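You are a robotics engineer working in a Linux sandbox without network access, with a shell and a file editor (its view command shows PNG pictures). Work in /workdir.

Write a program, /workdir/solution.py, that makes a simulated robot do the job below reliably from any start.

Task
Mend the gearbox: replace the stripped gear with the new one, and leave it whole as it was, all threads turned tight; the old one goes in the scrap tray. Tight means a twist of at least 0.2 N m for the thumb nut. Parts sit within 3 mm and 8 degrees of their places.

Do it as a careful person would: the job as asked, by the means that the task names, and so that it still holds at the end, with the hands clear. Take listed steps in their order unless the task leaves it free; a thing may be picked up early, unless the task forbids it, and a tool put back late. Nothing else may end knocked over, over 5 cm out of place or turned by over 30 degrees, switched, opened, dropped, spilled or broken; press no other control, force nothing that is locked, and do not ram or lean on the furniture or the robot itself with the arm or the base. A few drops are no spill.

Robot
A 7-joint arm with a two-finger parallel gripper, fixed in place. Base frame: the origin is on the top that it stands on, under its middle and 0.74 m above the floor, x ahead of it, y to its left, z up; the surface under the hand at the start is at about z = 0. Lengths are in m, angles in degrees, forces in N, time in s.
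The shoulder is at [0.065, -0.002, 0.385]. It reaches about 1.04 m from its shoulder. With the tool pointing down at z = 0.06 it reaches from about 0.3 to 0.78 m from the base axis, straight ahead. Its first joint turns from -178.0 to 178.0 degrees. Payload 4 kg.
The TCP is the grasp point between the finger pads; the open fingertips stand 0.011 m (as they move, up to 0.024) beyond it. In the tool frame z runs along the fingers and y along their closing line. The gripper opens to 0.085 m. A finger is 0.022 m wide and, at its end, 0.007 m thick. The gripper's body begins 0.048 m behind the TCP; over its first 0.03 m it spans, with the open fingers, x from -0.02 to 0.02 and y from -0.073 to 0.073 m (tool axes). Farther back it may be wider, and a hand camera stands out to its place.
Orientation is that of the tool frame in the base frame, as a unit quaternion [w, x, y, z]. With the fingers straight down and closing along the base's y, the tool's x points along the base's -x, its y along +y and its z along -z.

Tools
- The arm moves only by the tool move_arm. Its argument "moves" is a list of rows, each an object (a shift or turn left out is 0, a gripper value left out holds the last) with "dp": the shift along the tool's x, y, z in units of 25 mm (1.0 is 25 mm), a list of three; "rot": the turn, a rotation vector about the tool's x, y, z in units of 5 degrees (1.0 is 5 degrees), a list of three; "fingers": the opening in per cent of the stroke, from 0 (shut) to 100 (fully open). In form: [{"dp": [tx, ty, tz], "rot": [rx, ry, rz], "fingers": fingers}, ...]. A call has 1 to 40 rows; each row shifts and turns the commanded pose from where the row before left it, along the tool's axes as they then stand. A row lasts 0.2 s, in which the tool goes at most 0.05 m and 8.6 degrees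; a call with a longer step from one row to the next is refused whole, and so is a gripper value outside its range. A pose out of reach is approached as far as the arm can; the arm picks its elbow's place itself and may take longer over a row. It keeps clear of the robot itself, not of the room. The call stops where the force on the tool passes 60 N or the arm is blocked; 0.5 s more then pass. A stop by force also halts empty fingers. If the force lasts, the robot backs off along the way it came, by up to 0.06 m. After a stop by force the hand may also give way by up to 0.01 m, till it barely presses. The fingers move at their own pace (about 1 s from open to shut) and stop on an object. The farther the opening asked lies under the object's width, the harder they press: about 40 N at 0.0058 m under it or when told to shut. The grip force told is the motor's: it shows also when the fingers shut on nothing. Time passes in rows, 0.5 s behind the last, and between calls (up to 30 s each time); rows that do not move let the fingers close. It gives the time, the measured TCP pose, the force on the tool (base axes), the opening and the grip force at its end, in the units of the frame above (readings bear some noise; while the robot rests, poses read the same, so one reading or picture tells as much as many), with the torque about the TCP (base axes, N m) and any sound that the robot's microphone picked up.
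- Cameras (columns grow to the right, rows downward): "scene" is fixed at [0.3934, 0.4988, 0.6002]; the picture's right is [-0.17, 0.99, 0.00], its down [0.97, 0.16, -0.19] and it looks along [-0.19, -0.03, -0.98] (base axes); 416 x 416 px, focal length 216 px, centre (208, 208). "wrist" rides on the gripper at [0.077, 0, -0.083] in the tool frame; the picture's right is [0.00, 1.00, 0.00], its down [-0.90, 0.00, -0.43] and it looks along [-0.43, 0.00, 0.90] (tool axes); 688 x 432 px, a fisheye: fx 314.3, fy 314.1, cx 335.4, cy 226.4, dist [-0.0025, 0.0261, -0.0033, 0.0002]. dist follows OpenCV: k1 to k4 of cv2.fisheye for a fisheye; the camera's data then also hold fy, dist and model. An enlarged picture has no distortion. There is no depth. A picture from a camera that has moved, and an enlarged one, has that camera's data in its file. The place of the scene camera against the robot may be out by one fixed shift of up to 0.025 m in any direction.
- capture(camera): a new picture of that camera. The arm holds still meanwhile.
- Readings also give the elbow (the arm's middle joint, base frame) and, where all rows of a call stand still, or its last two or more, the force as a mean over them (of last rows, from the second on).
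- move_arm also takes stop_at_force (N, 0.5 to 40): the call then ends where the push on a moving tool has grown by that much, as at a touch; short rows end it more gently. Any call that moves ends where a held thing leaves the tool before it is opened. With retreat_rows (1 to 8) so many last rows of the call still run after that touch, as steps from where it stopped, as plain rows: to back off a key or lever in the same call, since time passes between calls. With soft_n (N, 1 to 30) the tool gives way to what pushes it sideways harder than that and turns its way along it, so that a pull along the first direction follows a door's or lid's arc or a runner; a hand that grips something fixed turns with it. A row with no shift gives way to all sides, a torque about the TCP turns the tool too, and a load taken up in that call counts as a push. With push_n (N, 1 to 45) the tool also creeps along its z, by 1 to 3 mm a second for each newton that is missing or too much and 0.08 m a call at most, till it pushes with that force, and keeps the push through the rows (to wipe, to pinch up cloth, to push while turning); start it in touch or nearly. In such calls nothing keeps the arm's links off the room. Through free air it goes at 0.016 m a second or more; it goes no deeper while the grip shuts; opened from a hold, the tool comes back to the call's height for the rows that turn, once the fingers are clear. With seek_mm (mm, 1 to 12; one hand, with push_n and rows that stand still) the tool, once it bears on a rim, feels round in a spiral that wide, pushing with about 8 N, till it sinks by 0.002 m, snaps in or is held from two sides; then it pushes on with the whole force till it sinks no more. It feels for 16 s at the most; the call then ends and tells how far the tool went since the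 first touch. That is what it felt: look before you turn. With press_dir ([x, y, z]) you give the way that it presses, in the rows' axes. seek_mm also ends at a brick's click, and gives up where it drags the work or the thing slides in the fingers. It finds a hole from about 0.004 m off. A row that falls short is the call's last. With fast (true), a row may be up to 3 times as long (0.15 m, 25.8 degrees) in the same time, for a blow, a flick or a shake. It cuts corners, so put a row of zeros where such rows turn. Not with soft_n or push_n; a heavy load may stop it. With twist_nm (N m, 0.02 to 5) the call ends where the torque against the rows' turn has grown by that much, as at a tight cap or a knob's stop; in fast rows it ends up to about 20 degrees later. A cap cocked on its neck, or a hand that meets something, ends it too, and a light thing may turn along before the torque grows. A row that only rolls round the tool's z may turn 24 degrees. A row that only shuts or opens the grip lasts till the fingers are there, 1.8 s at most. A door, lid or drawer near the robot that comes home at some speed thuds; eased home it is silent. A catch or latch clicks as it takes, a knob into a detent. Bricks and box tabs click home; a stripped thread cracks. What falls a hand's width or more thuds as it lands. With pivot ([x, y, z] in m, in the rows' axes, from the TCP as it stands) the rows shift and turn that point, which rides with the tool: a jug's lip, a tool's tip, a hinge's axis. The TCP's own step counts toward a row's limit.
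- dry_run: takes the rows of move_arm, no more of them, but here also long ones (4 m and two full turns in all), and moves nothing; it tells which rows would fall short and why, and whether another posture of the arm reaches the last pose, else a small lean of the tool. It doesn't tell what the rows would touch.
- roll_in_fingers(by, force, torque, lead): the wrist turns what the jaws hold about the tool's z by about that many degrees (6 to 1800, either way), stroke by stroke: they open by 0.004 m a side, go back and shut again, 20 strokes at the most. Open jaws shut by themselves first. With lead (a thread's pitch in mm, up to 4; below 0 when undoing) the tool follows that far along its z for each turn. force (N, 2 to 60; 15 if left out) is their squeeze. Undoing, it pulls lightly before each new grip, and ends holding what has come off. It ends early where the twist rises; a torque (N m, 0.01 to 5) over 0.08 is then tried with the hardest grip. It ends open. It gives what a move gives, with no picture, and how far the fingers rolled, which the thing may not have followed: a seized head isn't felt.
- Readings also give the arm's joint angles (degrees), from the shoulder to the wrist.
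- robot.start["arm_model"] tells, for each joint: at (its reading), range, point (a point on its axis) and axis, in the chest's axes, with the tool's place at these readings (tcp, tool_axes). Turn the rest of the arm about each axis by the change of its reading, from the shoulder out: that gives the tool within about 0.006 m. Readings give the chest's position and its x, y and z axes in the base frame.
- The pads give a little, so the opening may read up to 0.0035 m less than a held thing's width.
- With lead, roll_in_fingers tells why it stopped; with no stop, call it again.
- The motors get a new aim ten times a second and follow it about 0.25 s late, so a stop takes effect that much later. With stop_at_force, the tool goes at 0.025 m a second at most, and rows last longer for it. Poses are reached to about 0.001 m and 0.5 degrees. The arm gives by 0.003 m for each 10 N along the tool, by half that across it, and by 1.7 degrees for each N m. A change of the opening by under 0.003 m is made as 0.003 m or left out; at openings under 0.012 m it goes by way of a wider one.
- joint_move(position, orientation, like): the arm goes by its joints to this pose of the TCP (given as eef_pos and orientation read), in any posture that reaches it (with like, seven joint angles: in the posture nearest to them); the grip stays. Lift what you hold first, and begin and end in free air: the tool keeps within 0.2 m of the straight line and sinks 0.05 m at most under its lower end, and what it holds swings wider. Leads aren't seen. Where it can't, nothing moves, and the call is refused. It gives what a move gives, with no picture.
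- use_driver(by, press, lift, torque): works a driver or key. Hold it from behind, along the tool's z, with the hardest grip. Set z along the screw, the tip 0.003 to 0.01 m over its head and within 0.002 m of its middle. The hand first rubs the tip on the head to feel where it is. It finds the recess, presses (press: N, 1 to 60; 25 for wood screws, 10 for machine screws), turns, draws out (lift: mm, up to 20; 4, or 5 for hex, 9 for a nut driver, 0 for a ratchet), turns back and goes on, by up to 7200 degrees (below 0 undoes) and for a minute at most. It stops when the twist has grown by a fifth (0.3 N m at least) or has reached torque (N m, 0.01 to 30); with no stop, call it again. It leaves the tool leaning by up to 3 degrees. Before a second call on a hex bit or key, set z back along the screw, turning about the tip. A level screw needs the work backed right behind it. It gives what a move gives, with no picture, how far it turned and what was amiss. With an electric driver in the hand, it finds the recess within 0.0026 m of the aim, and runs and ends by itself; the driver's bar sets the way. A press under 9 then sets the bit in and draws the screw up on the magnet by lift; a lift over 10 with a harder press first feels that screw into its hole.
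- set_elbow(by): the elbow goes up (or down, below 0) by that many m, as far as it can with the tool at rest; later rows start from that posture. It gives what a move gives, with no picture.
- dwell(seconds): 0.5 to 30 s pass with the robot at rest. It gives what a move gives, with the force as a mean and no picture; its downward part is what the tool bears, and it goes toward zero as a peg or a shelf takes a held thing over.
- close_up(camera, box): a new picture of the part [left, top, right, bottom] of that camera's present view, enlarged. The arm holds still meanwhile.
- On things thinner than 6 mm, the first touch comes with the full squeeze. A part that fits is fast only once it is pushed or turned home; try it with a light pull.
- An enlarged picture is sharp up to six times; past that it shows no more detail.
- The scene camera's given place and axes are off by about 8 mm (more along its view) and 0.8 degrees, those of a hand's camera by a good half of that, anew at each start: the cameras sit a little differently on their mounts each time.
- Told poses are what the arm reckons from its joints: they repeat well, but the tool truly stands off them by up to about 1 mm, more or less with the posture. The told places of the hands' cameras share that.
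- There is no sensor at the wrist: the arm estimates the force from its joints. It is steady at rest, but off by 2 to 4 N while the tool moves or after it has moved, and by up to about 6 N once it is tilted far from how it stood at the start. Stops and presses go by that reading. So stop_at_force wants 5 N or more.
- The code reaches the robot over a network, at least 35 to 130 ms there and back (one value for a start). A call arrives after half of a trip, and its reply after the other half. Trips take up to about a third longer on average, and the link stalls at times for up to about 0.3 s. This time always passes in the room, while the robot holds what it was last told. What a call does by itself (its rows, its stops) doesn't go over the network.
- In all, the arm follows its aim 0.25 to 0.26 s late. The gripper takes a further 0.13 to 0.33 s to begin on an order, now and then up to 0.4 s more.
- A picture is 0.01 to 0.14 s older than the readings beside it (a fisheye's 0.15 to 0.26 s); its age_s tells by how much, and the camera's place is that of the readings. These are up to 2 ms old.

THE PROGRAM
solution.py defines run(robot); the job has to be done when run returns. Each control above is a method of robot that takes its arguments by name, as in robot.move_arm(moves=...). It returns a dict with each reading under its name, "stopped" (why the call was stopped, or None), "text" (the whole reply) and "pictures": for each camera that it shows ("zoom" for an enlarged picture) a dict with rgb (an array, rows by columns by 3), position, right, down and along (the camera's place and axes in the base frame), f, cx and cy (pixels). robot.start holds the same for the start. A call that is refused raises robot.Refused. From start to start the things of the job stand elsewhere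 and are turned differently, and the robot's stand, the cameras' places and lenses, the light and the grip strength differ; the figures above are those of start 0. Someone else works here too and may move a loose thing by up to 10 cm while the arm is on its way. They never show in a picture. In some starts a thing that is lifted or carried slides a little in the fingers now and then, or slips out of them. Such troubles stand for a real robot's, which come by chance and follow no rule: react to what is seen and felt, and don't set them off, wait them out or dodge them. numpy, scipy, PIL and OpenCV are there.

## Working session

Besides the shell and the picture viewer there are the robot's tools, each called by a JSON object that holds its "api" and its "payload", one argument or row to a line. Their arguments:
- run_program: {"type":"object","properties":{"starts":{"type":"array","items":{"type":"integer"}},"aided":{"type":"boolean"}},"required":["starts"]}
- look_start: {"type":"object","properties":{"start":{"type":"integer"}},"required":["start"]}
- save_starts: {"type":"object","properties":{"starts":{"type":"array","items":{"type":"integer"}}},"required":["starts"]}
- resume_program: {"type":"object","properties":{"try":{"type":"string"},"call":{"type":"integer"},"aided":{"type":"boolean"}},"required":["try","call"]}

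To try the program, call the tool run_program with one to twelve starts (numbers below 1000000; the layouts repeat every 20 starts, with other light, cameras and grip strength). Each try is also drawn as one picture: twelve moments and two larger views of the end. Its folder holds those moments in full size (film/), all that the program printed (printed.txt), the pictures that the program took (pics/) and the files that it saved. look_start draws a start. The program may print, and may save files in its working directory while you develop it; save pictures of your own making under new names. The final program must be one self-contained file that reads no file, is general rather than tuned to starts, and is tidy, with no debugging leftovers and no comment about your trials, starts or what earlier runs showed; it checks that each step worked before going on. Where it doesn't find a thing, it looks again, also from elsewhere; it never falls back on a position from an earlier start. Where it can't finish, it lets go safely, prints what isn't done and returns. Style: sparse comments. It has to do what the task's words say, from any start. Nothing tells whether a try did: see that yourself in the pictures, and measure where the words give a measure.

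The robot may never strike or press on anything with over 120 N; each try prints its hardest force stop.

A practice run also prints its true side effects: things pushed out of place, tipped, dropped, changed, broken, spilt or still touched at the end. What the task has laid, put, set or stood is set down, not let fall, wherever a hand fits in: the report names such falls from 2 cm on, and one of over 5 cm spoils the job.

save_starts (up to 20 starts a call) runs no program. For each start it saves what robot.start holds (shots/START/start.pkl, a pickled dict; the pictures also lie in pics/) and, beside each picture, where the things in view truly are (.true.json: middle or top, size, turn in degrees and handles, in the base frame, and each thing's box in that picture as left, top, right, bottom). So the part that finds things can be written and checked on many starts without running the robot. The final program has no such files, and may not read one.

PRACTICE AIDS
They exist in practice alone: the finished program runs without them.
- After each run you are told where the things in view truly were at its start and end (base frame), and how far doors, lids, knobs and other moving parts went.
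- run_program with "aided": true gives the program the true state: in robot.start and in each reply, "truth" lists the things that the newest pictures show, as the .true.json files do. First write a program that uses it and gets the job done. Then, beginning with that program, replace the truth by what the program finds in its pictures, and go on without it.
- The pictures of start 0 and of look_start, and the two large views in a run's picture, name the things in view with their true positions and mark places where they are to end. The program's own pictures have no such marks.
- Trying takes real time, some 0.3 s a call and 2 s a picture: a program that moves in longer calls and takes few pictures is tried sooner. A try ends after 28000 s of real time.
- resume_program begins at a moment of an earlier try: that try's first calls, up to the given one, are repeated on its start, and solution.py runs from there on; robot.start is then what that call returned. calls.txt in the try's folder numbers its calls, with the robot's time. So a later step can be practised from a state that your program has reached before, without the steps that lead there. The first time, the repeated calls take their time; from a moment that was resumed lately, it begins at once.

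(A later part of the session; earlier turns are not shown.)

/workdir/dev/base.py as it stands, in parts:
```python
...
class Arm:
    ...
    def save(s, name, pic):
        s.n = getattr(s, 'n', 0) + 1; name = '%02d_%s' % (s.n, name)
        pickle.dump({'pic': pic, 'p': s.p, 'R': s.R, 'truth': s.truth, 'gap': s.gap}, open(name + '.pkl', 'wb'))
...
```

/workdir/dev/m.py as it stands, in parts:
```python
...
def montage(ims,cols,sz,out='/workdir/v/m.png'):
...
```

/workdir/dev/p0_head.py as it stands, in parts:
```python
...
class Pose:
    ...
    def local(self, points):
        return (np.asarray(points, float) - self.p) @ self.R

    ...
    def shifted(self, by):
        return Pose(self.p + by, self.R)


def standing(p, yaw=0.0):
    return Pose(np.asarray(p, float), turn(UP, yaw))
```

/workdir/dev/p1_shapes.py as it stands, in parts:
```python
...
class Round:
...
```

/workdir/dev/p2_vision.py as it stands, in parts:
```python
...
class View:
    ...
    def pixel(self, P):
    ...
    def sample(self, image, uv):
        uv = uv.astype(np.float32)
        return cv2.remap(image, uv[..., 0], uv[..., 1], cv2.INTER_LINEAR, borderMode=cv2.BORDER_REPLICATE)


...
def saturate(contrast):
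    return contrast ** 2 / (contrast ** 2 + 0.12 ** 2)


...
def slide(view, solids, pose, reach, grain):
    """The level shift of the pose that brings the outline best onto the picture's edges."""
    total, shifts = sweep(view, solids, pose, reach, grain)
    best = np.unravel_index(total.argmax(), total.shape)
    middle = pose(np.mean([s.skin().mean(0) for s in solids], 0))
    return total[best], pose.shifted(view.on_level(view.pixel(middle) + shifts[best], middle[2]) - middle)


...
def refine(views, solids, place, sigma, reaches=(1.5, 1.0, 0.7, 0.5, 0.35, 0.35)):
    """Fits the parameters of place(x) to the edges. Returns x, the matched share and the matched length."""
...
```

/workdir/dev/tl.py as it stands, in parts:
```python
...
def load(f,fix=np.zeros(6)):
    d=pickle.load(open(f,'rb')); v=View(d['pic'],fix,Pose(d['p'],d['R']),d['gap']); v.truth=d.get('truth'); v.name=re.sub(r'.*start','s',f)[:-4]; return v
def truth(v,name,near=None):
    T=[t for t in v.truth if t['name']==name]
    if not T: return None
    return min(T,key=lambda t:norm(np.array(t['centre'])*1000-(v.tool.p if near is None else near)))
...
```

```bash
cd /workdir; cat dev/base.py dev/e8.py; cat dev/tl.py dev/t1.py dev/m.py dev/l.sh; nproc; free -g
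```

```text
import pickle
import cv2
import numpy as np
from scipy.spatial.transform import Rotation

LOG = open('log.txt', 'w')
def log(*a):
    LOG.write(' '.join(str(x) for x in a) + '\n'); LOG.flush()

UP = np.array([0.0, 0.0, 1.0])
def wrap(a): return (a + 180.0) % 360.0 - 180.0
def turn(axis, deg): return Rotation.from_rotvec(np.radians(deg) * np.asarray(axis, float)).as_matrix()
def rotvec(R): return np.degrees(Rotation.from_matrix(R).as_rotvec())
def heading(v): return np.degrees(np.arctan2(v[1], v[0]))
def hand(yaw, lean=0.0):
    return turn(UP, yaw) @ np.diag([1.0, -1.0, -1.0]) @ turn([0, 1, 0], lean)

class Arm:
    def __init__(s, robot):
        s.robot = robot
        s.axis = np.array([60., 0, 0])
        s.read(robot.start)
    def read(s, o):
        s.o = o
        s.p = np.array(o['eef_pos']) * 1000
        w, x, y, z = o['orientation']
        s.R = Rotation.from_quat([x, y, z, w]).as_matrix()
        s.gap = o['opening'] * 1000
        s.q = np.array(o['joint angles'])
        s.cp, s.cR = s.p, s.R
        return o
    def az(s, p): return heading(p - s.axis)
    def yaw(s, R=None): return heading((s.R if R is None else R)[:, 1]) + 90
    def roll(s):
        return s.q[6] + wrap(s.yaw() - s.az(s.p) - s.q[6])
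    def send(s, rows, tag='', **kw):
        for i in range(0, len(rows), 40):
            o = s.read(s.robot.move_arm(moves=rows[i:i + 40], **kw))
            if o['stopped']: break
        log(f"{o['t']:.1f}", tag, 'p', np.round(s.p, 1), 'tilt', np.round(s.R[:2, 2] * 57.3, 1), 'F', o['ft_force'], 'M', o['moment'], 'gap', round(s.gap, 1), o['gripper_force'], 'q', s.q.astype(int), o['stopped'] or '', [l for l in o['text'].split('\n') if l.split(':')[0] not in KNOWN] or '')
        return o
    def path(s, p, R, step, ang=8.0):
        p = np.asarray(p, float)
        daz = wrap(s.az(p) - s.az(s.p))
        spin = wrap(s.yaw(R) - s.az(p)) - s.roll() + daz
        rest = rotvec((turn(UP, spin) @ s.cR).T @ R)
        n = int(max(1, np.ceil(np.linalg.norm(p - s.cp) / step), np.ceil((abs(spin) + np.linalg.norm(rest)) / ang)))
        rows, pa, Ra = [], s.cp, s.cR
        for i in range(1, n + 1):
            pb = s.cp + (p - s.cp) * i / n
            Rb = turn(UP, spin * i / n) @ s.cR @ turn(rest, i / n)
            rows.append({'dp': (Ra.T @ (pb - pa) / 25).tolist(), 'rot': (rotvec(Ra.T @ Rb) / 5).tolist()})
            pa, Ra = pb, Rb
        return rows
    def go(s, p, R=None, gap=None, step=40, rest=0, **kw):
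        R = s.R if R is None else R
        rows = s.path(p, R, step) + [{}] * rest
        if gap is not None: rows[0]['fingers'] = min(100, gap / 0.85)
        o = s.send(rows, 'go %s' % np.round(p, 1), **kw)
        if not o['stopped'] and np.linalg.norm(s.p - p) < 2 and 'push_n' not in kw and 'soft_n' not in kw:
            s.cp = p + 0.4 * (s.p - p); s.cR = R @ turn(rotvec(R.T @ s.R), 0.4)
        return o
    def grip(s, gap):
        cp, cR = s.cp, s.cR
        o = s.send([{'fingers': min(100, gap / 0.85)}], 'grip %s' % gap)
        if not o['stopped']: s.cp, s.cR = cp, cR
        return o
    def spin_rows(s, deg):
        n = int(np.ceil(abs(deg) / 23.5))
        return [{'rot': [0, 0, -deg / n / 5]} for _ in range(n)]
    def save(s, name, pic):
        s.n = getattr(s, 'n', 0) + 1; name = '%02d_%s' % (s.n, name)
        pickle.dump({'pic': pic, 'p': s.p, 'R': s.R, 'truth': s.truth, 'gap': s.gap}, open(name + '.pkl', 'wb'))
    def snap(s, name):
        o = s.robot.capture(camera='wrist'); s.truth = o.get('truth'); s.save(name, o['pictures']['wrist']); return o['pictures']['wrist']
    def zoom(s, name, P, half):
        c = s.R.T @ (np.array(P) - s.p) - [77, 0, -83]
        c = np.array([[0, 1, 0], [-0.9033, 0, -0.4289], [-0.4289, 0, 0.9033]]) @ c
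        uv = cv2.fisheye.projectPoints(c.reshape(1, 1, 3), np.zeros(3), np.zeros(3), np.array([[314.3, 0, 335.4], [0, 314.1, 226.4], [0, 0, 1]]), np.array([-0.0025, 0.0261, -0.0033, 0.0002]))[0].ravel()
        u = np.clip(uv[0], half, 688 - half); v = np.clip(uv[1], half, 432 - half)
        o = s.robot.close_up(camera='wrist', box=[int(u) - half, int(v) - half, int(u) + half, int(v) + half]); s.truth = o.get('truth'); s.save(name, o['pictures']['zoom']); return o['pictures']['zoom']
KNOWN = ['t', 'eef_pos', 'orientation', 'ft_force', 'mean force', 'moment', 'opening', 'gripper_force', 'joint angles', 'elbow', "joints allow a turn about the tool's z of", 'chest position', 'chest axes']
BOX = {0: (301, 335, -135), 1: (450, -76, 180), 2: (372, 264, -135), 3: (126, -500, -90), 6: (450, -76, 180), 5: (126, -500, -90), 10: (450, -76, 180)}
def frame(x, y, yaw):
    Rb = turn(UP, yaw)
    return lambda a, b, c: np.array([x, y, 0.]) + Rb @ [a, b, c]
def posture(a, p, R):
    z = R[:, 2]; w = p - 309.5 * z - a.axis - [0, 0, 385]
    az = heading(w); r = np.hypot(w[0], w[1]); d = np.linalg.norm(w)
    q4 = np.degrees(np.arccos(np.clip((d * d - 420.8 ** 2 - 314.3 ** 2) / (2 * 420.8 * 314.3), -1, 1)))
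    q2 = np.degrees(np.arctan2(r, w[2]) - np.arctan2(314.3 * np.sin(np.radians(q4)), 420.8 + 314.3 * np.cos(np.radians(q4))))
    lean = np.degrees(np.arcsin(z @ turn(UP, az)[:, 0]))
    return [az, q2, 0, q4, 0, 180 - lean - q2 - q4, wrap(a.yaw(R) - az)]
def jgo(a, p, R, like=None):
    x, y, z, w = Rotation.from_matrix(R).as_quat()
    like = posture(a, p, R) if like is None else like
    try:
        o = a.read(a.robot.joint_move(position=(p / 1000).tolist(), orientation=[w, x, y, z], like=[float(v) for v in like]))
        log(f"{o['t']:.1f}", 'jgo err', np.round(a.p - p, 1), np.round(rotvec(R.T @ a.R), 2), 'F', o['ft_force'], a.q, np.round(like), o['stopped'] or '')
    except a.robot.Refused as e:
        log('refused', e)
def fine(a, p, R, n=3, tol=0.2):
    for i in range(n):
        a.read(a.robot.move_arm(moves=a.path(p, R, 20) + [{}]))
        e, r = a.p - p, rotvec(R.T @ a.R)
        log(f"{a.o['t']:.1f}", ' fine', np.round(e, 1), np.round(r, 2))
        if np.abs(e).max() <= tol and np.abs(r).max() < 0.2: break
# name: (shaft x, foot z, TCP above foot, grip width, height)
PART = {'thumb nut': (0, 89, 27.5, 26.8, 17), 'bearing bridge': (0, 85, 27, 28, 15), 'encoder disc': (40, 70, 29, 18, 14), 'blue gear': (40, 52, 33.5, 22, 18),
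        'black gear': (0, 43, 52, 16, 41), 'stripped gear': (-40, 34, 59, 16, 50), 'new gear': (-40, 34, 59, 16, 50)}
class Lost(Exception): pass
def true(a, name, near):
    T = [t for t in a.o['truth'] if t['name'] == name]
    if not T: return None, None
    t = min(T, key=lambda t: np.linalg.norm(np.array(t.get('centre', t.get('top'))) * 1000 - near))
    return np.array(t.get('centre', t.get('top'))) * 1000, t
def held(a, name, tag):
    c, t = true(a, name, a.p)
    log('HELD', tag, name, None if c is None else (np.round(a.R.T @ (c - a.p) - [0, 0, PART[name][2] - PART[name][4] / 2], 1), t['tilt']), round(a.gap, 1))
    if a.gap < PART[name][3] - 4:
        a.go(a.p + [0, 0, 60], gap=85, rest=2); a.snap('lost'); a.read(a.robot.dwell(seconds=1)); log('LOST', true(a, name, a.p)); raise Lost()
    return c
def park(a, name, P, R, z=0):
    g = PART[name][2] + z
    a.go([P[0], P[1], a.cp[2]], R, step=25); held(a, name, 'carried')
    a.go(P + [0, 0, g + 12], R, step=25)
    a.go(P + [0, 0, g - 4], R, step=3, stop_at_force=6); held(a, name, 'down')
    a.grip(PART[name][3] + 22)
    a.go(P + [0, 0, 140], R)
def pick(a, name, P, R):
    g = PART[name][2]; tag = name.split()[0]
    for k in range(3):
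        a.go([P[0], P[1], max(a.cp[2], 140)], R, gap=PART[name][3] + 26)
        a.go(P + [0, 0, g + 45], R, rest=2)
        a.zoom(tag + '_table', P + a.R @ [25 if tag == 'bearing' else 0, 0, 0] + [0, 0, PART[name][4] / 2], 170 if tag == 'bearing' else 90)
        c, t = true(a, name, P)
        if c is None: a.snap('again'); a.read(a.robot.dwell(seconds=0.5)); c, t = true(a, name, P)
        c[2] = 0; d = np.linalg.norm(c - P); P = c
        if d < 8: break
        log('MOVED', name, d, t)
    if tag == 'bearing': R = hand(a.yaw(R) + (t['yaw'] - a.yaw(R) + 90) % 180 - 90)
    a.go(P + [0, 0, g], R, step=10, stop_at_force=10)
    log('ATPICK', np.round(true(a, name, P)[0] - P))
    a.grip(0)
    a.go(P + [0, 0, g + 112], R, step=15); held(a, name, 'lifted')
def insert(a, name, P, R, top, bias):
    _, zf, g, w, h = PART[name]; tag = name.split()[0]
    a.go(P + [0, 0, g + 112], R, step=25)
    a.go(P + [0, 0, g + top + 10], R, step=25, rest=2)
    if tag == 'bearing': a.zoom(tag + '_hand', a.p + a.R @ [50, 0, 22], 150)
    else: a.zoom(tag + '_hand', a.p + a.R @ [0, 0, g - h / 2 - 3], 70 if tag == 'thumb' else 100)
    c = held(a, name, 'over')
    Q = P + (a.p - c) * [1, 1, 0] * (np.linalg.norm((a.p - c)[:2]) > 1.5) + R @ bias
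    g = a.p[2] - c[2] + h / 2
    end = 95 if tag == 'thumb' else zf
    a.go(Q + [0, 0, g + top + 3], R)
    a.go(Q + [0, 0, g + end - 3], R, step=4, stop_at_force=8)
    if a.p[2] - g > end + 2:
        log('STUCK', name, a.p[2] - g)
        a.send([{}] * 3, 'seek', push_n=8, seek_mm=4)
        log('   ', a.o['text'].split('chest axes')[1][50:].replace('\n', '; '))
        a.go(a.p * [1, 1, 0] + [0, 0, g + end - 3], R, step=4, stop_at_force=10)
    log('SEAT', name, round(a.p[2] - g - end, 1), np.round(a.p - P, 1)[:2])
def unscrew(a, P):
    az = a.az(P); R = hand(az - 140); P = P + [0, 0, 116.5]
    a.go(P + [0, 0, 35], R, gap=38)
    a.go(P, R, rest=1)
    for k in range(12):
        a.send([{'fingers': 0}] + a.spin_rows(290) + [{'dp': [0, 0, -0.8 / 25]}], 'turn %d' % k)
        if k >= 6:
            z = a.p[2]
            a.send([{'dp': [0, 0, -1.5 / 25]}] * 2 + [{}] * 2, 'pull')
            if a.p[2] - z > 2 and abs(a.o['ft_force'][2]) < 5: break
            a.send([{'dp': [0, 0, 3 / 25]}], 'back')
        a.send([{'fingers': 34 / 0.85}] + a.spin_rows(-290), 'return')
    a.go(a.p + [0, 0, 18], step=4); held(a, 'thumb nut', 'lifted')
def screw(a, P):
    for k in range(11):
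        o = a.send([{'fingers': 0}, {'dp': [0, 0, 0.8 / 25]}] + a.spin_rows(-290), 'in %d' % k, twist_nm=0.4 if k < 6 else 0.22)
        log('NUT', true(a, 'thumb nut', P)[1])
        if o['stopped'] and k >= 6: break
        a.grip(34); a.send(a.spin_rows(140 - a.roll()), 'return')
    o = a.read(a.robot.roll_in_fingers(by=360, force=15, torque=0.38, lead=1.0)); log('TIGHT', o['t'], true(a, 'thumb nut', P)[1], o['text'].split('chest axes')[1][50:].replace('\n', '; '))
    a.go(a.p + [0, 0, 40], gap=40)
def run(robot):
    try: job(robot)
    except Lost: pass
def job(robot):
    a = Arm(robot); a.truth = robot.start['truth']
    b = [t for t in robot.start['truth'] if t['name'] == 'bearing bridge'][0]
    N, _ = true(a, 'new gear', a.p); N[2] = 0
    T, _ = true(a, 'scrap', a.p); T[2] = 0
    Y = b['yaw']; L = frame(b['centre'][0] * 1000, b['centre'][1] * 1000, Y)
    az = a.az(L(0, 0, 0)); W = Y if abs(wrap(Y - az)) < 90 else Y + 180; R = hand(W)
    a.go(a.p, hand(a.az(a.p), 10), rest=2); a.snap('search')
    C = L(0, 0, 0)
    a.go(C + R @ [-50, 0, -370], hand(W, 10), rest=2); a.snap('survey')
    a.zoom('surveyz', L(0, -60, 0), 215)
    for i, (off, r, z, lean) in enumerate(((-40, 0, 170, 0), (0, 110, 190, 0), (0, -110, 190, 0), (-20, 0, 170, 25), (40, 0, 200, -10))):
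        a.go(C + R @ [off, 0, -z], hand(W + r, lean), rest=2)
        a.zoom('cal%d' % i, L(0, 0, 95), 200)
    n = turn(UP, Y).T @ (N - C); out = 1 if W == Y else -1
    spots = [(x * out, -115) for x in (0, -70, 70, -140, 140, 205)]
    spots = [s for s in spots if np.hypot(s[0] - n[0], s[1] - n[1]) > 70] + [(140 * out, -190), (-140 * out, -190)]
    S = {nm: L(*s, 0) for nm, s in zip(('blue gear', 'encoder disc', 'black gear', 'n0', 'n1'), spots)}; S['bearing bridge'] = L(0, -192, 0)
    for k, x in (('n0', -86), ('n1', 86)):
        unscrew(a, L(x, 0, 0)); park(a, 'thumb nut', S[k], R)
    jgo(a, L(0, -80, 190), R)
    for nm in ('bearing bridge', 'encoder disc', 'blue gear', 'black gear', 'stripped gear'):
        x, zf, g, w, h = PART[nm]
        a.go(L(x, 0, 140), R, gap=w + 20, rest=2)
        if nm in ('encoder disc', 'stripped gear'): a.zoom('box_' + nm.split()[0], L(0, 0, 80), 200)
        a.go(L(x, 0, zf + g), R, step=15, rest=1); a.grip(0)
        a.go(L(x, 0, g + 112), R, step=8); held(a, nm, 'lifted')
        if nm == 'stripped gear':
            a.go(T + [0, 0, g + 112], R, step=25, rest=2); a.snap('tray')
            c, _ = true(a, 'scrap', T); c[2] = 0; log('TRAY', c - T)
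            park(a, nm, c, R, 4)
        else: park(a, nm, S[nm], R)
    a.go(C + R @ [-50, 0, -370], hand(W, 10), gap=85, rest=2); a.snap('survey2')
    c, _ = true(a, 'new gear', N)
    if c is not None: c[2] = 0; log('NEW', c - N); N = c
    r = np.linalg.norm(N - a.axis)
    if r > 690:
        lean = np.degrees(np.arcsin((r - 675) / 330)); RN = hand(a.az(N), lean); G = np.array([0, 0, 42]) - 15 * RN[:, 2]
        a.go(N + G - 60 * RN[:, 2] + [0, 0, 60], RN, gap=45)
        for k in range(3):
            a.go(N + G - 45 * RN[:, 2], RN, rest=2); a.zoom('new_far', N + [0, 0, 25], 90)
            c, _ = true(a, 'new gear', N); c[2] = 0; d = np.linalg.norm(c - N); N = c
            if d < 8: break
            log('MOVED new', d)
        a.go(N + G, RN, step=10, stop_at_force=10); a.grip(0); a.go(N + G + [0, 0, 40], RN, step=10); held(a, 'new gear', 'far')
        N = L(190 * out, -30, 0); RN = hand(W, lean); G = np.array([0, 0, 42]) - 15 * RN[:, 2]
        a.go(N + G + [0, 0, 40], RN, step=25); a.go(N + G - [0, 0, 4], RN, step=4, stop_at_force=6); held(a, 'new gear', 'far down'); a.grip(45); a.go(N + [0, 0, 140], RN)
    S['new gear'] = N
    for i, nm in enumerate(('new gear', 'black gear', 'blue gear', 'encoder disc', 'bearing bridge')):
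        RP = R if nm != 'new gear' or abs(n[1]) > 130 or abs(n[0]) > 150 else hand(Y + np.sign(n[1]) * 90)
        pick(a, nm, S[nm], RP)
        bias = np.array([2.5, 0, 0]) * (int(abs(n[0])) % 8 == i)
        log('BIAS', bias)
        insert(a, nm, L(PART[nm][0], 0, 0), R, 101 if i == 4 else 90, bias)
        a.grip(PART[nm][3] + 18); a.go(a.p * [1, 1, 0] + [0, 0, 145], R)
    for k, x in (('n0', -86), ('n1', 86)):
        pick(a, 'thumb nut', S[k], R)
        insert(a, 'thumb nut', L(x, 0, 0), hand(a.az(L(x, 0, 0)) + 140), 101, np.zeros(3))
        screw(a, L(x, 0, 97))
    a.go(C + R @ [-20, 0, -190], R, gap=85, rest=2); a.zoom('end', L(0, 0, 95), 200)
import sys,glob,pickle,re,time
sys.path.insert(0,'/workdir/dev')
for f in ('p0_head','p1_shapes','p2_vision'): exec(open(f'/workdir/dev/{f}.py').read())
from m import montage
np.set_printoptions(precision=2,suppress=True,linewidth=170)
def load(f,fix=np.zeros(6)):
    d=pickle.load(open(f,'rb')); v=View(d['pic'],fix,Pose(d['p'],d['R']),d['gap']); v.truth=d.get('truth'); v.name=re.sub(r'.*start','s',f)[:-4]; return v
def truth(v,name,near=None):
    T=[t for t in v.truth if t['name']==name]
    if not T: return None
    return min(T,key=lambda t:norm(np.array(t['centre'])*1000-(v.tool.p if near is None else near)))
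def draw(v,solids,pose,crop=0,im=None):
    im=v.rgb[:,:,::-1].copy() if im is None else im
    P,T,s=outline(v,solids,pose,1.5); uv=v.pixel(pose(P))
    k=1
    if crop and len(uv):
        lo=np.maximum(uv.min(0)-crop,0).astype(int); hi=(uv.max(0)+crop).astype(int); im=im[lo[1]:hi[1],lo[0]:hi[0]]; uv=uv-lo
        k=688/max(im.shape[:2]); im=cv2.resize(im,None,fx=k,fy=k,interpolation=cv2.INTER_CUBIC); uv=(uv+.5)*k-.5
    for u in uv: cv2.circle(im,tuple(np.round(u*8).astype(int)),12,(255,0,255),-1,cv2.LINE_AA,3)
    return v.name,im
from tl import *
ims=[];FIX={}
for s in (0,4,6,7,9,10,12,13,15,16):
    V=[load(f) for f in sorted(glob.glob(f'/workdir/runs/009_start{s}/*_cal[0124].pkl'))]
    t=truth(V[0],'bearing bridge'); B=standing(np.array(t['centre'])*[1000,1000,0],t['yaw'])
    obs=[]
    for v in V:
        for x in (-86,86):
            sc,p=slide(v,NUT,B@standing([x,0,89]),14,0.5)
            if v.shows(p([0,0,17])[None],40)[0]: obs.append((v,np.array([x,0,106.]),v.pixel(p([0,0,17]))))
    from scipy.optimize import least_squares
    def place(x):
        for v in V: v.set_fix(x0[:6]+x[:6])
        return standing(B.p+[*(x0+x)[6:8],0],t['yaw']+(x0+x)[8])
    x0=np.zeros(9)
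    def res(x):
        b=place(x); return np.r_[np.concatenate([(v.pixel(b(P))-uv)/v.scale(b(P)) for v,P,uv in obs])/0.4,x/[5,5,5,.6,.6,.6,20,20,10]]
    r=least_squares(res,x0,loss='soft_l1'); x0=r.x
    S=lifted(BRIDGE,0,85)+lifted(NUT,86,89)+lifted(NUT,-86,89)
    t0=time.time(); x,q,l=refine(V,S,place,[3,3,3,.5,.5,.5,5,5,3]); b=place(x)
    print(s,len(obs),np.abs(r.fun[:-9]).max().round(1),x0,x0+x,round(q,2),round(time.time()-t0,1)); FIX[s]=(x0+x)[:6],b
    if s in (0,12): ims+=[draw(v,S+[PLATE],b,20) for v in V[:2]]
pickle.dump({k:(f,b.p,b.R) for k,(f,b) in FIX.items()},open('/workdir/dev/fix.pkl','wb'))
montage(ims,2,688)
#!/usr/bin/env python3
# montage: m.py cols size globs...   (pkl or png)
import sys,cv2,numpy as np,glob,pickle,re
def montage(ims,cols,sz,out='/workdir/v/m.png'):
    o=[]
    for n,i in ims:
        k=sz/max(i.shape[:2]); i=cv2.resize(i,None,fx=k,fy=k,interpolation=cv2.INTER_AREA if k<1 else cv2.INTER_CUBIC)
        i=(255*(i/255.)**0.7).astype(np.uint8)
        cv2.putText(i,n,(4,14),0,0.45,(0,255,0),1); o.append(i[:,:sz])
    h=max(i.shape[0] for i in o)
    o=[np.pad(i,((0,h-i.shape[0]),(0,sz-i.shape[1]),(0,0))) for i in o]
    while len(o)%cols: o.append(np.zeros_like(o[0]))
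    cv2.imwrite(out,np.vstack([np.hstack(o[j:j+cols]) for j in range(0,len(o),cols)]))
if __name__=='__main__':
    ims=[]
    for g in sys.argv[3:]:
        for f in sorted(glob.glob(g)):
            i=pickle.load(open(f,'rb'))['pic']['rgb'][:,:,::-1] if f.endswith('pkl') else cv2.imread(f)
            ims.append((re.sub(r'.*start','s',f)[:-4],i))
    montage(ims,int(sys.argv[1]),int(sys.argv[2]))
#!/bin/bash
sed -e 's/the commanded pose is now the measured one//; s/the force on the tool changed by as much as was asked/TOUCH/; s/ M \[[^]]*\]//; s/ q \[[^]]*\]//; s/  */ /g; s/\[ /[/g' "$@"
2
               total        used        free      shared  buff/cache   available
Mem:               3           0           3           0           0           3
Swap:              0           0           0
```

```bash
cd /workdir; python3 dev/m.py 3 560 'runs/009_start0/*_table.pkl' ; ls runs/009_start0 | head -80; grep -h TIGHT runs/009_start{0,9,10,12}/log.txt | cut -c1-400
```

```text
01_search.pkl
02_survey.pkl
03_surveyz.pkl
04_cal0.pkl
05_cal1.pkl
06_cal2.pkl
07_cal3.pkl
08_cal4.pkl
09_box_encoder.pkl
10_box_stripped.pkl
11_tray.pkl
12_survey2.pkl
13_new_table.pkl
14_new_hand.pkl
15_black_table.pkl
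16_black_hand.pkl
17_blue_table.pkl
18_blue_hand.pkl
19_encoder_table.pkl
20_encoder_hand.pkl
21_bearing_table.pkl
22_bearing_hand.pkl
23_thumb_table.pkl
24_thumb_hand.pkl
25_thumb_table.pkl
26_thumb_hand.pkl
27_end.pkl
calls.txt
film
film.png
log.txt
pics
printed.txt
solution.py
TIGHT 512.9 {'name': 'thumb nut', 'centre': [0.362, 0.396, 0.097], 'size': [0.027, 0.027, 0.017], 'yaw': -12.0, 'tilt': 0, 'foot_top_z': [0.089, 0.106]} 0]]; fingers rolled: 1.0; strokes: 2; stopped: the twist at the wrist rose to the torque asked for
TIGHT 666.5 {'name': 'thumb nut', 'centre': [0.24, 0.274, 0.097], 'size': [0.027, 0.027, 0.017], 'yaw': -14.0, 'tilt': 0, 'foot_top_z': [0.089, 0.106]} 0]]; fingers rolled: 317.0; strokes: 8; stopped: the twist at the wrist rose to the torque asked for
TIGHT 527.2 {'name': 'thumb nut', 'centre': [0.126, -0.414, 0.097], 'size': [0.027, 0.027, 0.017], 'yaw': 35.0, 'tilt': 0, 'foot_top_z': [0.089, 0.106]} 0]]; fingers rolled: 1.0; strokes: 2; stopped: the twist at the wrist rose to the torque asked for
TIGHT 697.7 {'name': 'thumb nut', 'centre': [0.126, -0.586, 0.097], 'size': [0.027, 0.027, 0.017], 'yaw': 31.0, 'tilt': 0, 'foot_top_z': [0.089, 0.106]} 0]]; fingers rolled: 250.0; strokes: 7; stopped: the twist at the wrist rose to the torque asked for
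TIGHT 509.6 {'name': 'thumb nut', 'centre': [0.536, -0.076, 0.097], 'size': [0.027, 0.027, 0.017], 'yaw': -57.0, 'tilt': 0, 'foot_top_z': [0.089, 0.106]} 0]]; fingers rolled: 17.0; strokes: 2; stopped: the twist at the wrist rose to the torque asked for
TIGHT 658.9 {'name': 'thumb nut', 'centre': [0.364, -0.076, 0.097], 'size': [0.027, 0.027, 0.017], 'yaw': -60.0, 'tilt': 0, 'foot_top_z': [0.089, 0.106]} 0]]; fingers rolled: 360.0; strokes: 7
TIGHT 562.7 {'name': 'thumb nut', 'centre': [0.026, -0.414, 0.097], 'size': [0.027, 0.027, 0.017], 'yaw': 29.0, 'tilt': 0, 'foot_top_z': [0.089, 0.106]} 0]]; fingers rolled: 360.0; strokes: 6
TIGHT 689.2 {'name': 'thumb nut', 'centre': [0.026, -0.586, 0.097], 'size': [0.027, 0.027, 0.017], 'yaw': 32.0, 'tilt': 0, 'foot_top_z': [0.089, 0.106]} 0]]; fingers rolled: 11.0; strokes: 2; stopped: the twist at the wrist rose to the torque asked for
```

View /workdir/v/m.png

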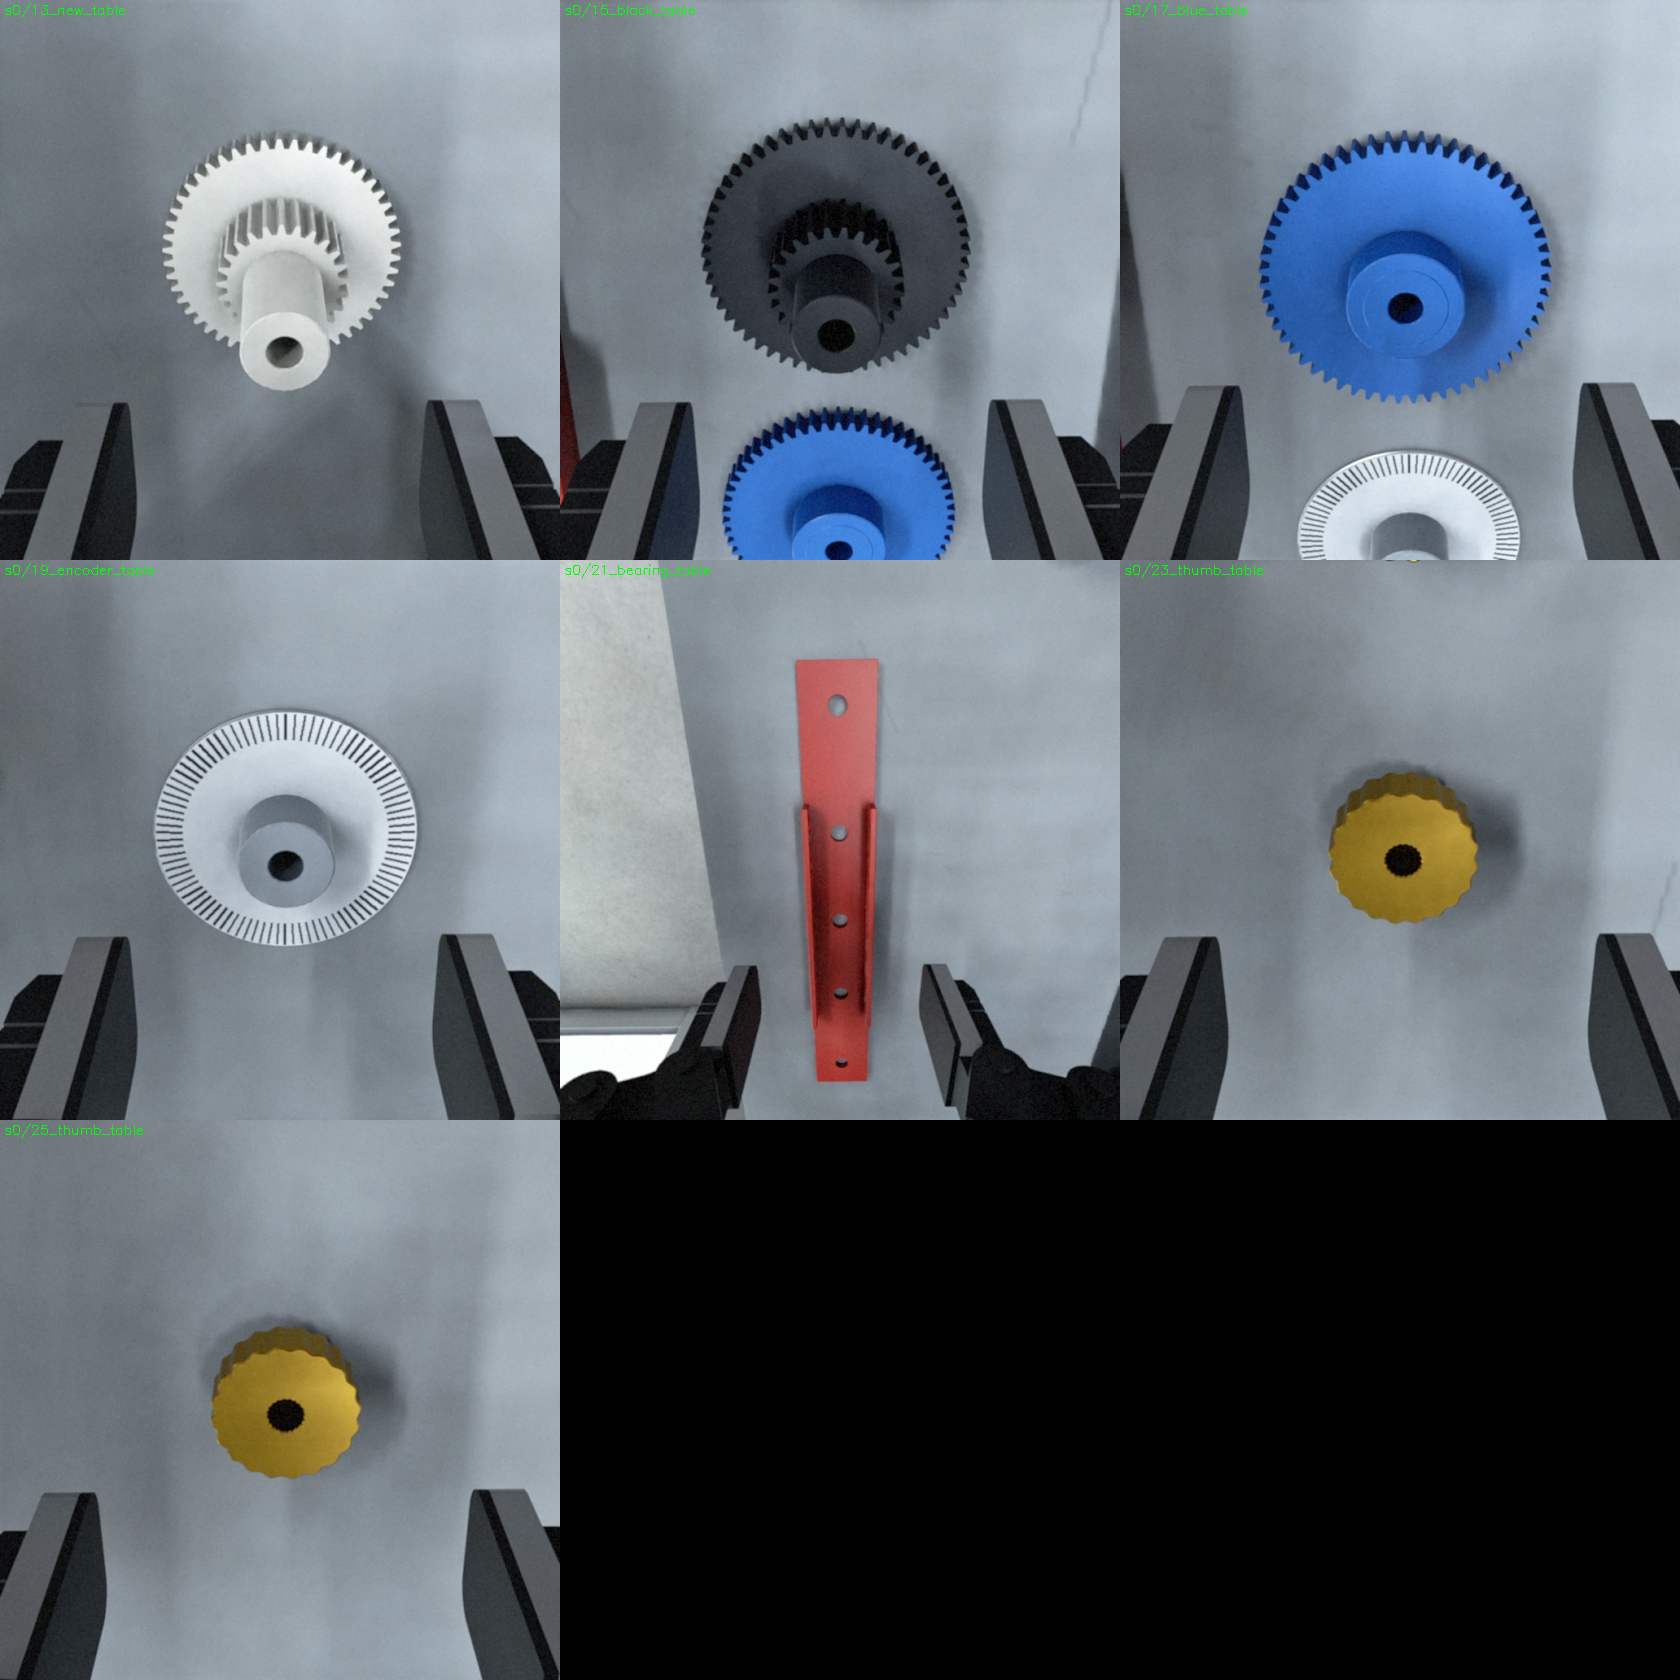

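```bash
cd /workdir/dev; cat > t2.py <<'EOF'
from tl import *
FIX=pickle.load(open('fix.pkl','rb'))
def acc(v,pose,rs,zs,a0,a1):
    eye=pose.local(v.camera.p); ae=np.arctan2(eye[1],eye[0])
    a=ae+np.radians(np.linspace(a0,a1,90))
    g=cv2.GaussianBlur(v.log,(0,0),1.0)
    out=np.zeros((len(zs),len(rs)))
    for i,z in enumerate(zs):
        P=np.stack([rs[:,None]*np.cos(a),rs[:,None]*np.sin(a),z+0*rs[:,None]*a],-1)
        s=v.sample(g,v.pixel(pose(P)))
        d=np.gradient(s,axis=0)/(rs[1]-rs[0])*0.35
        out[i]=saturate(norm(d,axis=2)).mean(1)
    return out
parts={'new':('new gear',8,50),'black':('black gear',8,41),'blue':('blue gear',11,18),'encoder':('encoder disc',9,14),'thumb':('thumb nut',13.1,17)}
ims=[]
for tag,(name,r,h) in parts.items():
    rs=np.arange(1,29,0.1); zs=np.arange(-2,h+3,0.2); A=0;n=0
    for s in FIX:
        for f in glob.glob(f'/workdir/runs/009_start{s}/*_{tag}_table.pkl'):
            v=load(f,FIX[s][0]); t=truth(v,name)
            if t is None: continue
            p=standing(np.array(t['centre'])*[1000,1000,0])
            S=[Round(r,h-0.01,h),Round(3.2,h-.01,h,hollow=True)]
            sc,p0=slide(v,S,p,4,0.3)
            x,q,l=refine([v],S,lambda x:p0.shifted([x[0],x[1],0]),[3,3]); p1=p0.shifted([x[0],x[1],0])
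            print(tag,s,p1.p-p.p,round(q,2))
            if q>0.2: A=A+acc(v,p1,rs,zs,-100,100);n+=1
    A/=n; np.save(f'/tmp/A_{tag}.npy',A)
    from scipy.ndimage import maximum_filter
    m=(A==maximum_filter(A,(7,7)))&(A>0.3)
    print(tag,[(round(rs[j],1),round(zs[i],1),round(A[i,j],2)) for i,j in zip(*np.where(m))])
    im=cv2.applyColorMap((A/A.max()*255).astype(np.uint8)[::-1],cv2.COLORMAP_JET); im=cv2.resize(im,None,fx=2,fy=2)
    ims.append((tag,im))
montage(ims,3,560)
EOF
python3 t2.py
```

```text
new 0 [-0.25 -1.19  0.  ] 0.73
new 6 [-0.51  0.26  0.  ] 0.72
new 7 [ 0.02 -0.15  0.  ] 0.79
new 9 [ 0.93 -0.34  0.  ] 0.79
new 10 [0.38 0.05 0.  ] 0.67
new 12 [ 0.07 -0.69  0.  ] 0.8
new 13 [-1.12  0.2   0.  ] 0.86
new [(np.float64(4.5), np.float64(-2.0), np.float64(0.36)), (np.float64(5.7), np.float64(-2.0), np.float64(0.37)), (np.float64(8.7), np.float64(-2.0), np.float64(0.52)), (np.float64(5.1), np.float64(-0.8), np.float64(0.35)), (np.float64(25.6), np.float64(-0.6), np.float64(0.52)), (np.float64(10.9), np.float64(-0.4), np.float64(0.64)), (np.float64(24.8), np.float64(2.8), np.float64(0.48)), (np.float64(12.0), np.float64(3.0), np.float64(0.66)), (np.float64(12.6), np.float64(4.8), np.float64(0.7)), (np.float64(26.0), np.float64(5.8), np.float64(0.61)), (np.float64(11.1), np.float64(6.6), np.float64(0.53)), (np.float64(13.1), np.float64(6.8), np.float64(0.68)), (np.float64(24.2), np.float64(6.8), np.float64(0.54)), (np.float64(25.0), np.float64(10.0), np.float64(0.49)), (np.float64(25.3), np.float64(11.4), np.float64(0.5)), (np.float64(13.1), np.float64(12.0), np.float64(0.59)), (np.float64(13.6), np.float64(17.2), np.float64(0.54)), (np.float64(11.6), np.float64(18.0), np.float64(0.39)), (np.float64(13.5), np.float64(19.2), np.float64(0.55)), (np.float64(13.4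), np.float64(20.2), np.float64(0.55)), (np.float64(13.5), np.float64(22.2), np.float64(0.54)), (np.float64(11.6), np.float64(22.8), np.float64(0.53)), (np.float64(8.1), np.float64(23.4), np.float64(0.55)), (np.float64(12.5), np.float64(25.4), np.float64(0.46)), (np.float64(12.7), np.float64(26.2), np.float64(0.46)), (np.float64(10.9), np.float64(30.4), np.float64(0.32)), (np.float64(11.5), np.float64(32.0), np.float64(0.33)), (np.float64(1.0), np.float64(35.2), np.float64(0.36)), (np.float64(1.0), np.float64(36.0), np.float64(0.36)), (np.float64(16.6), np.float64(36.2), np.float64(0.31)), (np.float64(17.0), np.float64(37.2), np.float64(0.3)), (np.float64(1.1), np.float64(45.4), np.float64(0.79)), (np.float64(7.9), np.float64(49.8), np.float64(0.71)), (np.float64(3.3), np.float64(50.2), np.float64(0.99)), (np.float64(1.0), np.float64(50.8), np.float64(0.3)), (np.float64(1.0), np.float64(52.8), np.float64(0.35)), (np.float64(3.0), np.float64(52.8), np.float64(0.55))]
black 0 [ 0.1  -1.13  0.  ] 0.73
black 6 [-1.48  0.25  0.  ] 0.67
black 7 [ 0.31 -0.71  0.  ] 0.59
black 9 [ 0.31 -0.73  0.  ] 0.63
black 10 [-0.25 -0.02  0.  ] 0.67
black 12 [ 0.29 -0.77  0.  ] 0.67
black 13 [-0.04 -0.62  0.  ] 0.75
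black [(np.float64(3.2), np.float64(-2.0), np.float64(0.33)), (np.float64(3.2), np.float64(0.6), np.float64(0.31)), (np.float64(28.6), np.float64(3.6), np.float64(0.84)), (np.float64(4.2), np.float64(3.8), np.float64(0.31)), (np.float64(4.9), np.float64(6.0), np.float64(0.32)), (np.float64(26.5), np.float64(7.0), np.float64(0.52)), (np.float64(5.4), np.float64(7.4), np.float64(0.32)), (np.float64(13.5), np.float64(7.6), np.float64(0.64)), (np.float64(28.1), np.float64(9.6), np.float64(0.46)), (np.float64(27.5), np.float64(11.4), np.float64(0.5)), (np.float64(13.8), np.float64(14.8), np.float64(0.4)), (np.float64(6.5), np.float64(15.4), np.float64(0.31)), (np.float64(13.7), np.float64(18.4), np.float64(0.38)), (np.float64(11.7), np.float64(18.8), np.float64(0.33)), (np.float64(13.6), np.float64(20.0), np.float64(0.38)), (np.float64(13.4), np.float64(23.0), np.float64(0.51)), (np.float64(8.0), np.float64(23.2), np.float64(0.72)), (np.float64(11.5), np.float64(23.4), np.float64(0.51)), (np.float64(12.4), np.float64(26.0), np.float64(0.43)), (np.float64(1.0), np.float64(26.4), np.float64(0.47)), (np.float64(8.0), np.float64(28.0), np.float64(0.33)), (np.float64(11.0), np.float64(30.8), np.float64(0.39)), (np.float64(8.0), np.float64(31.2), np.float64(0.36)), (np.float64(3.7), np.float64(31.6), np.float64(0.41)), (np.float64(8.0), np.float64(32.2), np.float64(0.36)), (np.float64(12.1), np.float64(33.2), np.float64(0.35)), (np.float64(1.0), np.float64(36.2), np.float64(0.65)), (np.float64(8.1), np.float64(36.4), np.float64(0.39)), (np.float64(8.0), np.float64(37.4), np.float64(0.38)), (np.float64(7.7), np.float64(40.6), np.float64(0.85)), (np.float64(3.3), np.float64(41.0), np.float64(0.98)), (np.float64(8.0), np.float64(41.4), np.float64(0.84))]
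blue 0 [-0.03 -1.66  0.  ] 0.74
blue 6 [-0.95  0.39  0.  ] 0.69
blue 7 [-0.44  0.19  0.  ] 0.55
blue 9 [ 0.75 -0.02  0.  ] 0.58
blue 10 [-0.5  -0.34  0.  ] 0.72
blue 12 [ 0.4  -0.82  0.  ] 0.57
blue 13 [-0.5   0.62  0.  ] 0.7
blue [(np.float64(2.6), np.float64(-2.0), np.float64(0.39)), (np.float64(3.8), np.float64(0.8), np.float64(0.38)), (np.float64(4.2), np.float64(1.8), np.float64(0.38)), (np.float64(1.0), np.float64(2.8), np.float64(0.31)), (np.float64(28.6), np.float64(3.6), np.float64(0.83)), (np.float64(11.0), np.float64(7.4), np.float64(0.71)), (np.float64(26.6), np.float64(7.4), np.float64(0.56)), (np.float64(7.6), np.float64(10.0), np.float64(0.44)), (np.float64(27.5), np.float64(10.6), np.float64(0.55)), (np.float64(11.1), np.float64(13.2), np.float64(0.34)), (np.float64(1.0), np.float64(13.4), np.float64(0.8)), (np.float64(11.1), np.float64(14.4), np.float64(0.35)), (np.float64(10.9), np.float64(17.8), np.float64(0.94)), (np.float64(3.3), np.float64(18.4), np.float64(0.99)), (np.float64(7.6), np.float64(18.4), np.float64(0.58)), (np.float64(8.0), np.float64(18.4), np.float64(0.59))]
encoder 0 [ 0.59 -0.88  0.  ] 0.75
encoder 6 [-1.36  1.1   0.  ] 0.82
encoder 9 [ 0.2  -0.31  0.  ] 0.85
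encoder 10 [-0.16 -0.62  0.  ] 0.74
encoder 12 [ 0.71 -1.03  0.  ] 0.86
encoder 13 [-0.87 -0.22  0.  ] 0.82
encoder [(np.float64(1.9), np.float64(-2.0), np.float64(0.32)), (np.float64(20.6), np.float64(-1.4), np.float64(0.36)), (np.float64(3.2), np.float64(0.8), np.float64(0.3)), (np.float64(8.7), np.float64(0.8), np.float64(0.77)), (np.float64(20.2), np.float64(1.8), np.float64(0.68)), (np.float64(9.1), np.float64(2.2), np.float64(0.73)), (np.float64(25.8), np.float64(2.2), np.float64(0.91)), (np.float64(22.5), np.float64(4.6), np.float64(0.33)), (np.float64(24.9), np.float64(7.0), np.float64(0.42)), (np.float64(21.9), np.float64(7.2), np.float64(0.47)), (np.float64(25.0), np.float64(8.4), np.float64(0.41)), (np.float64(25.7), np.float64(8.8), np.float64(0.38)), (np.float64(1.1), np.float64(9.2), np.float64(0.78)), (np.float64(24.1), np.float64(10.6), np.float64(0.46)), (np.float64(23.2), np.float64(11.0), np.float64(0.53)), (np.float64(25.8), np.float64(13.0), np.float64(0.36)), (np.float64(8.7), np.float64(13.2), np.float64(0.79)), (np.float64(3.2), np.float64(14.0), np.float64(0.99)), (np.float64(9.0), np.float64(14.0), np.float64(0.78)), (np.float64(24.1), np.float64(14.2), np.float64(0.47)), (np.float64(21.9), np.float64(15.2), np.float64(0.34)), (np.float64(21.6), np.float64(16.8), np.float64(0.34))]
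thumb 0 [-0.39 -0.13  0.  ] 0.63
thumb 0 [-0.26 -0.21  0.  ] 0.62
thumb 9 [0.83 0.17 0.  ] 0.65
thumb 9 [0.13 0.03 0.  ] 0.61
thumb 10 [-0.91 -0.98  0.  ] 0.68
thumb 10 [-0.8  -0.58  0.  ] 0.65
thumb 12 [-0.44 -0.09  0.  ] 0.6
thumb 12 [ 0.86 -0.66  0.  ] 0.62
thumb 13 [0. 0. 0.] 0.0
thumb 13 [-0.58 -0.24  0.  ] 0.67
thumb [(np.float64(5.3), np.float64(-1.6), np.float64(0.33)), (np.float64(6.5), np.float64(1.2), np.float64(0.34)), (np.float64(7.0), np.float64(2.6), np.float64(0.34)), (np.float64(7.9), np.float64(4.6), np.float64(0.33)), (np.float64(13.2), np.float64(8.0), np.float64(0.84)), (np.float64(1.0), np.float64(12.0), np.float64(0.76)), (np.float64(13.6), np.float64(12.8), np.float64(0.51)), (np.float64(3.3), np.float64(17.0), np.float64(0.99)), (np.float64(13.1), np.float64(17.2), np.float64(0.9))]
```

View /workdir/v/m.png

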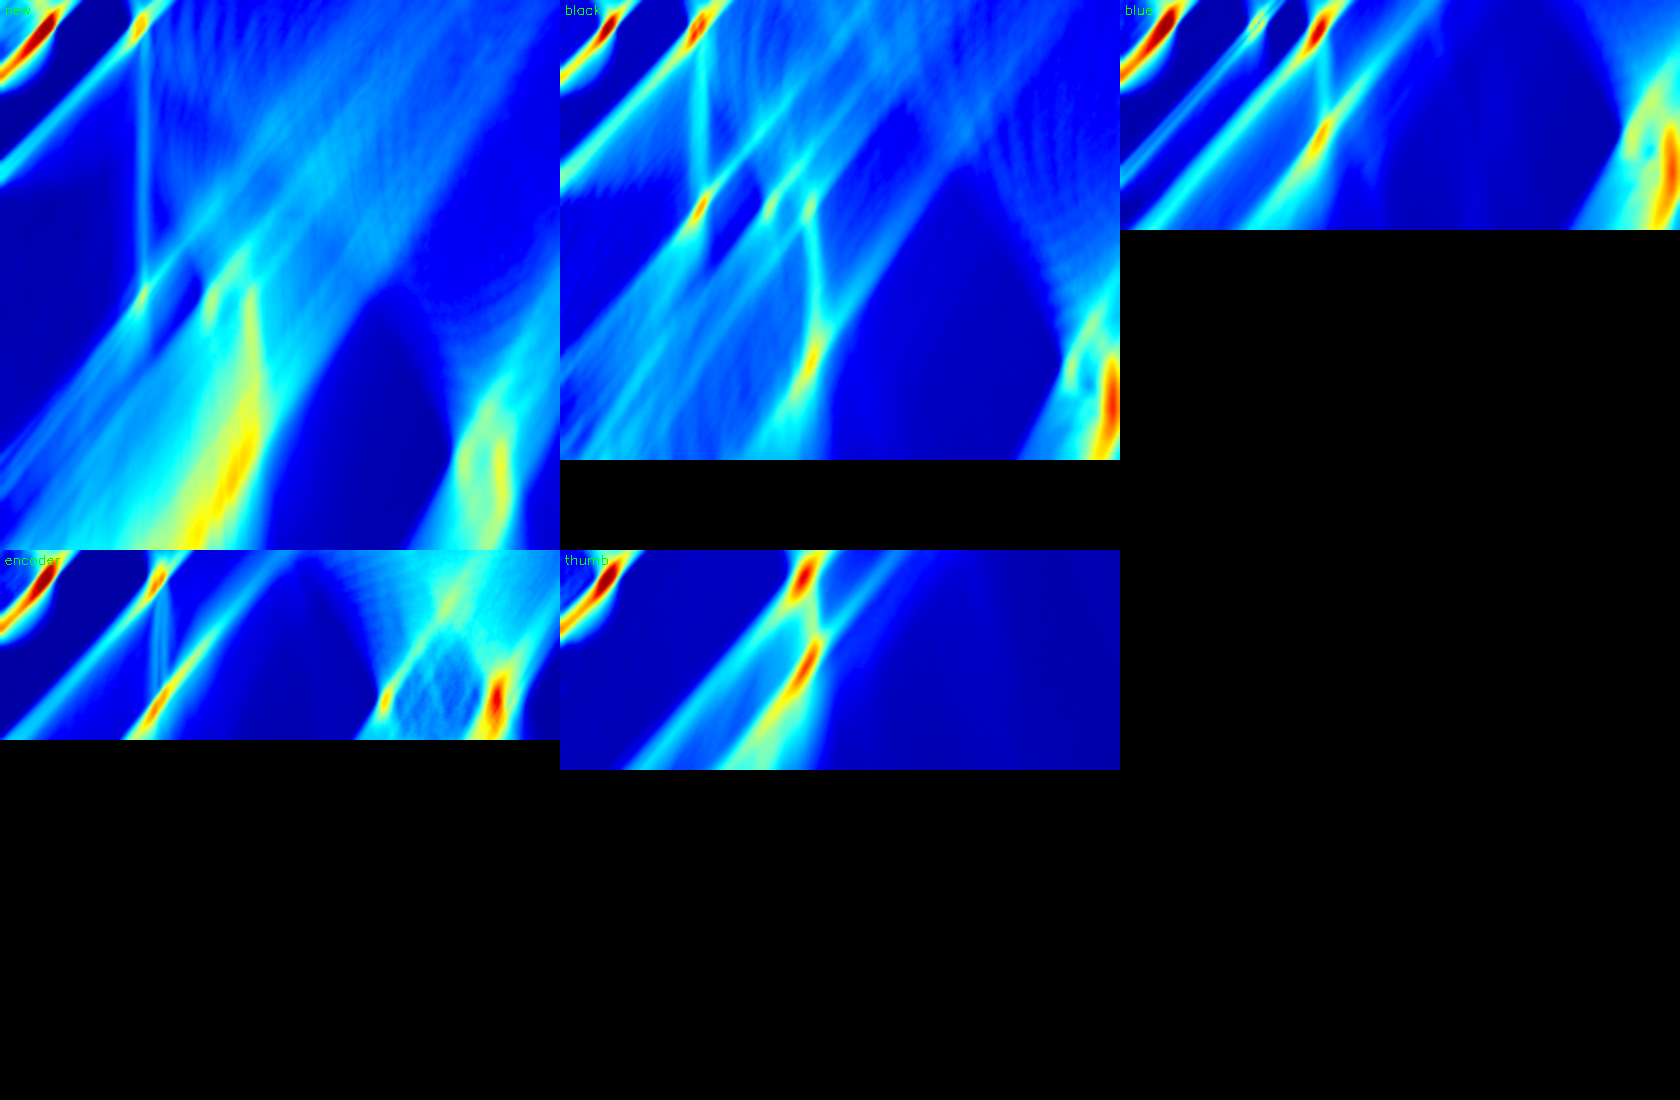

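```bash
cd /workdir; python3 dev/m.py 3 620 'runs/009_start0/*_cal[013].pkl' 'runs/009_start0/*_box*.pkl' 'runs/009_start4/*lost.pkl'
```

```text
(no output)
```

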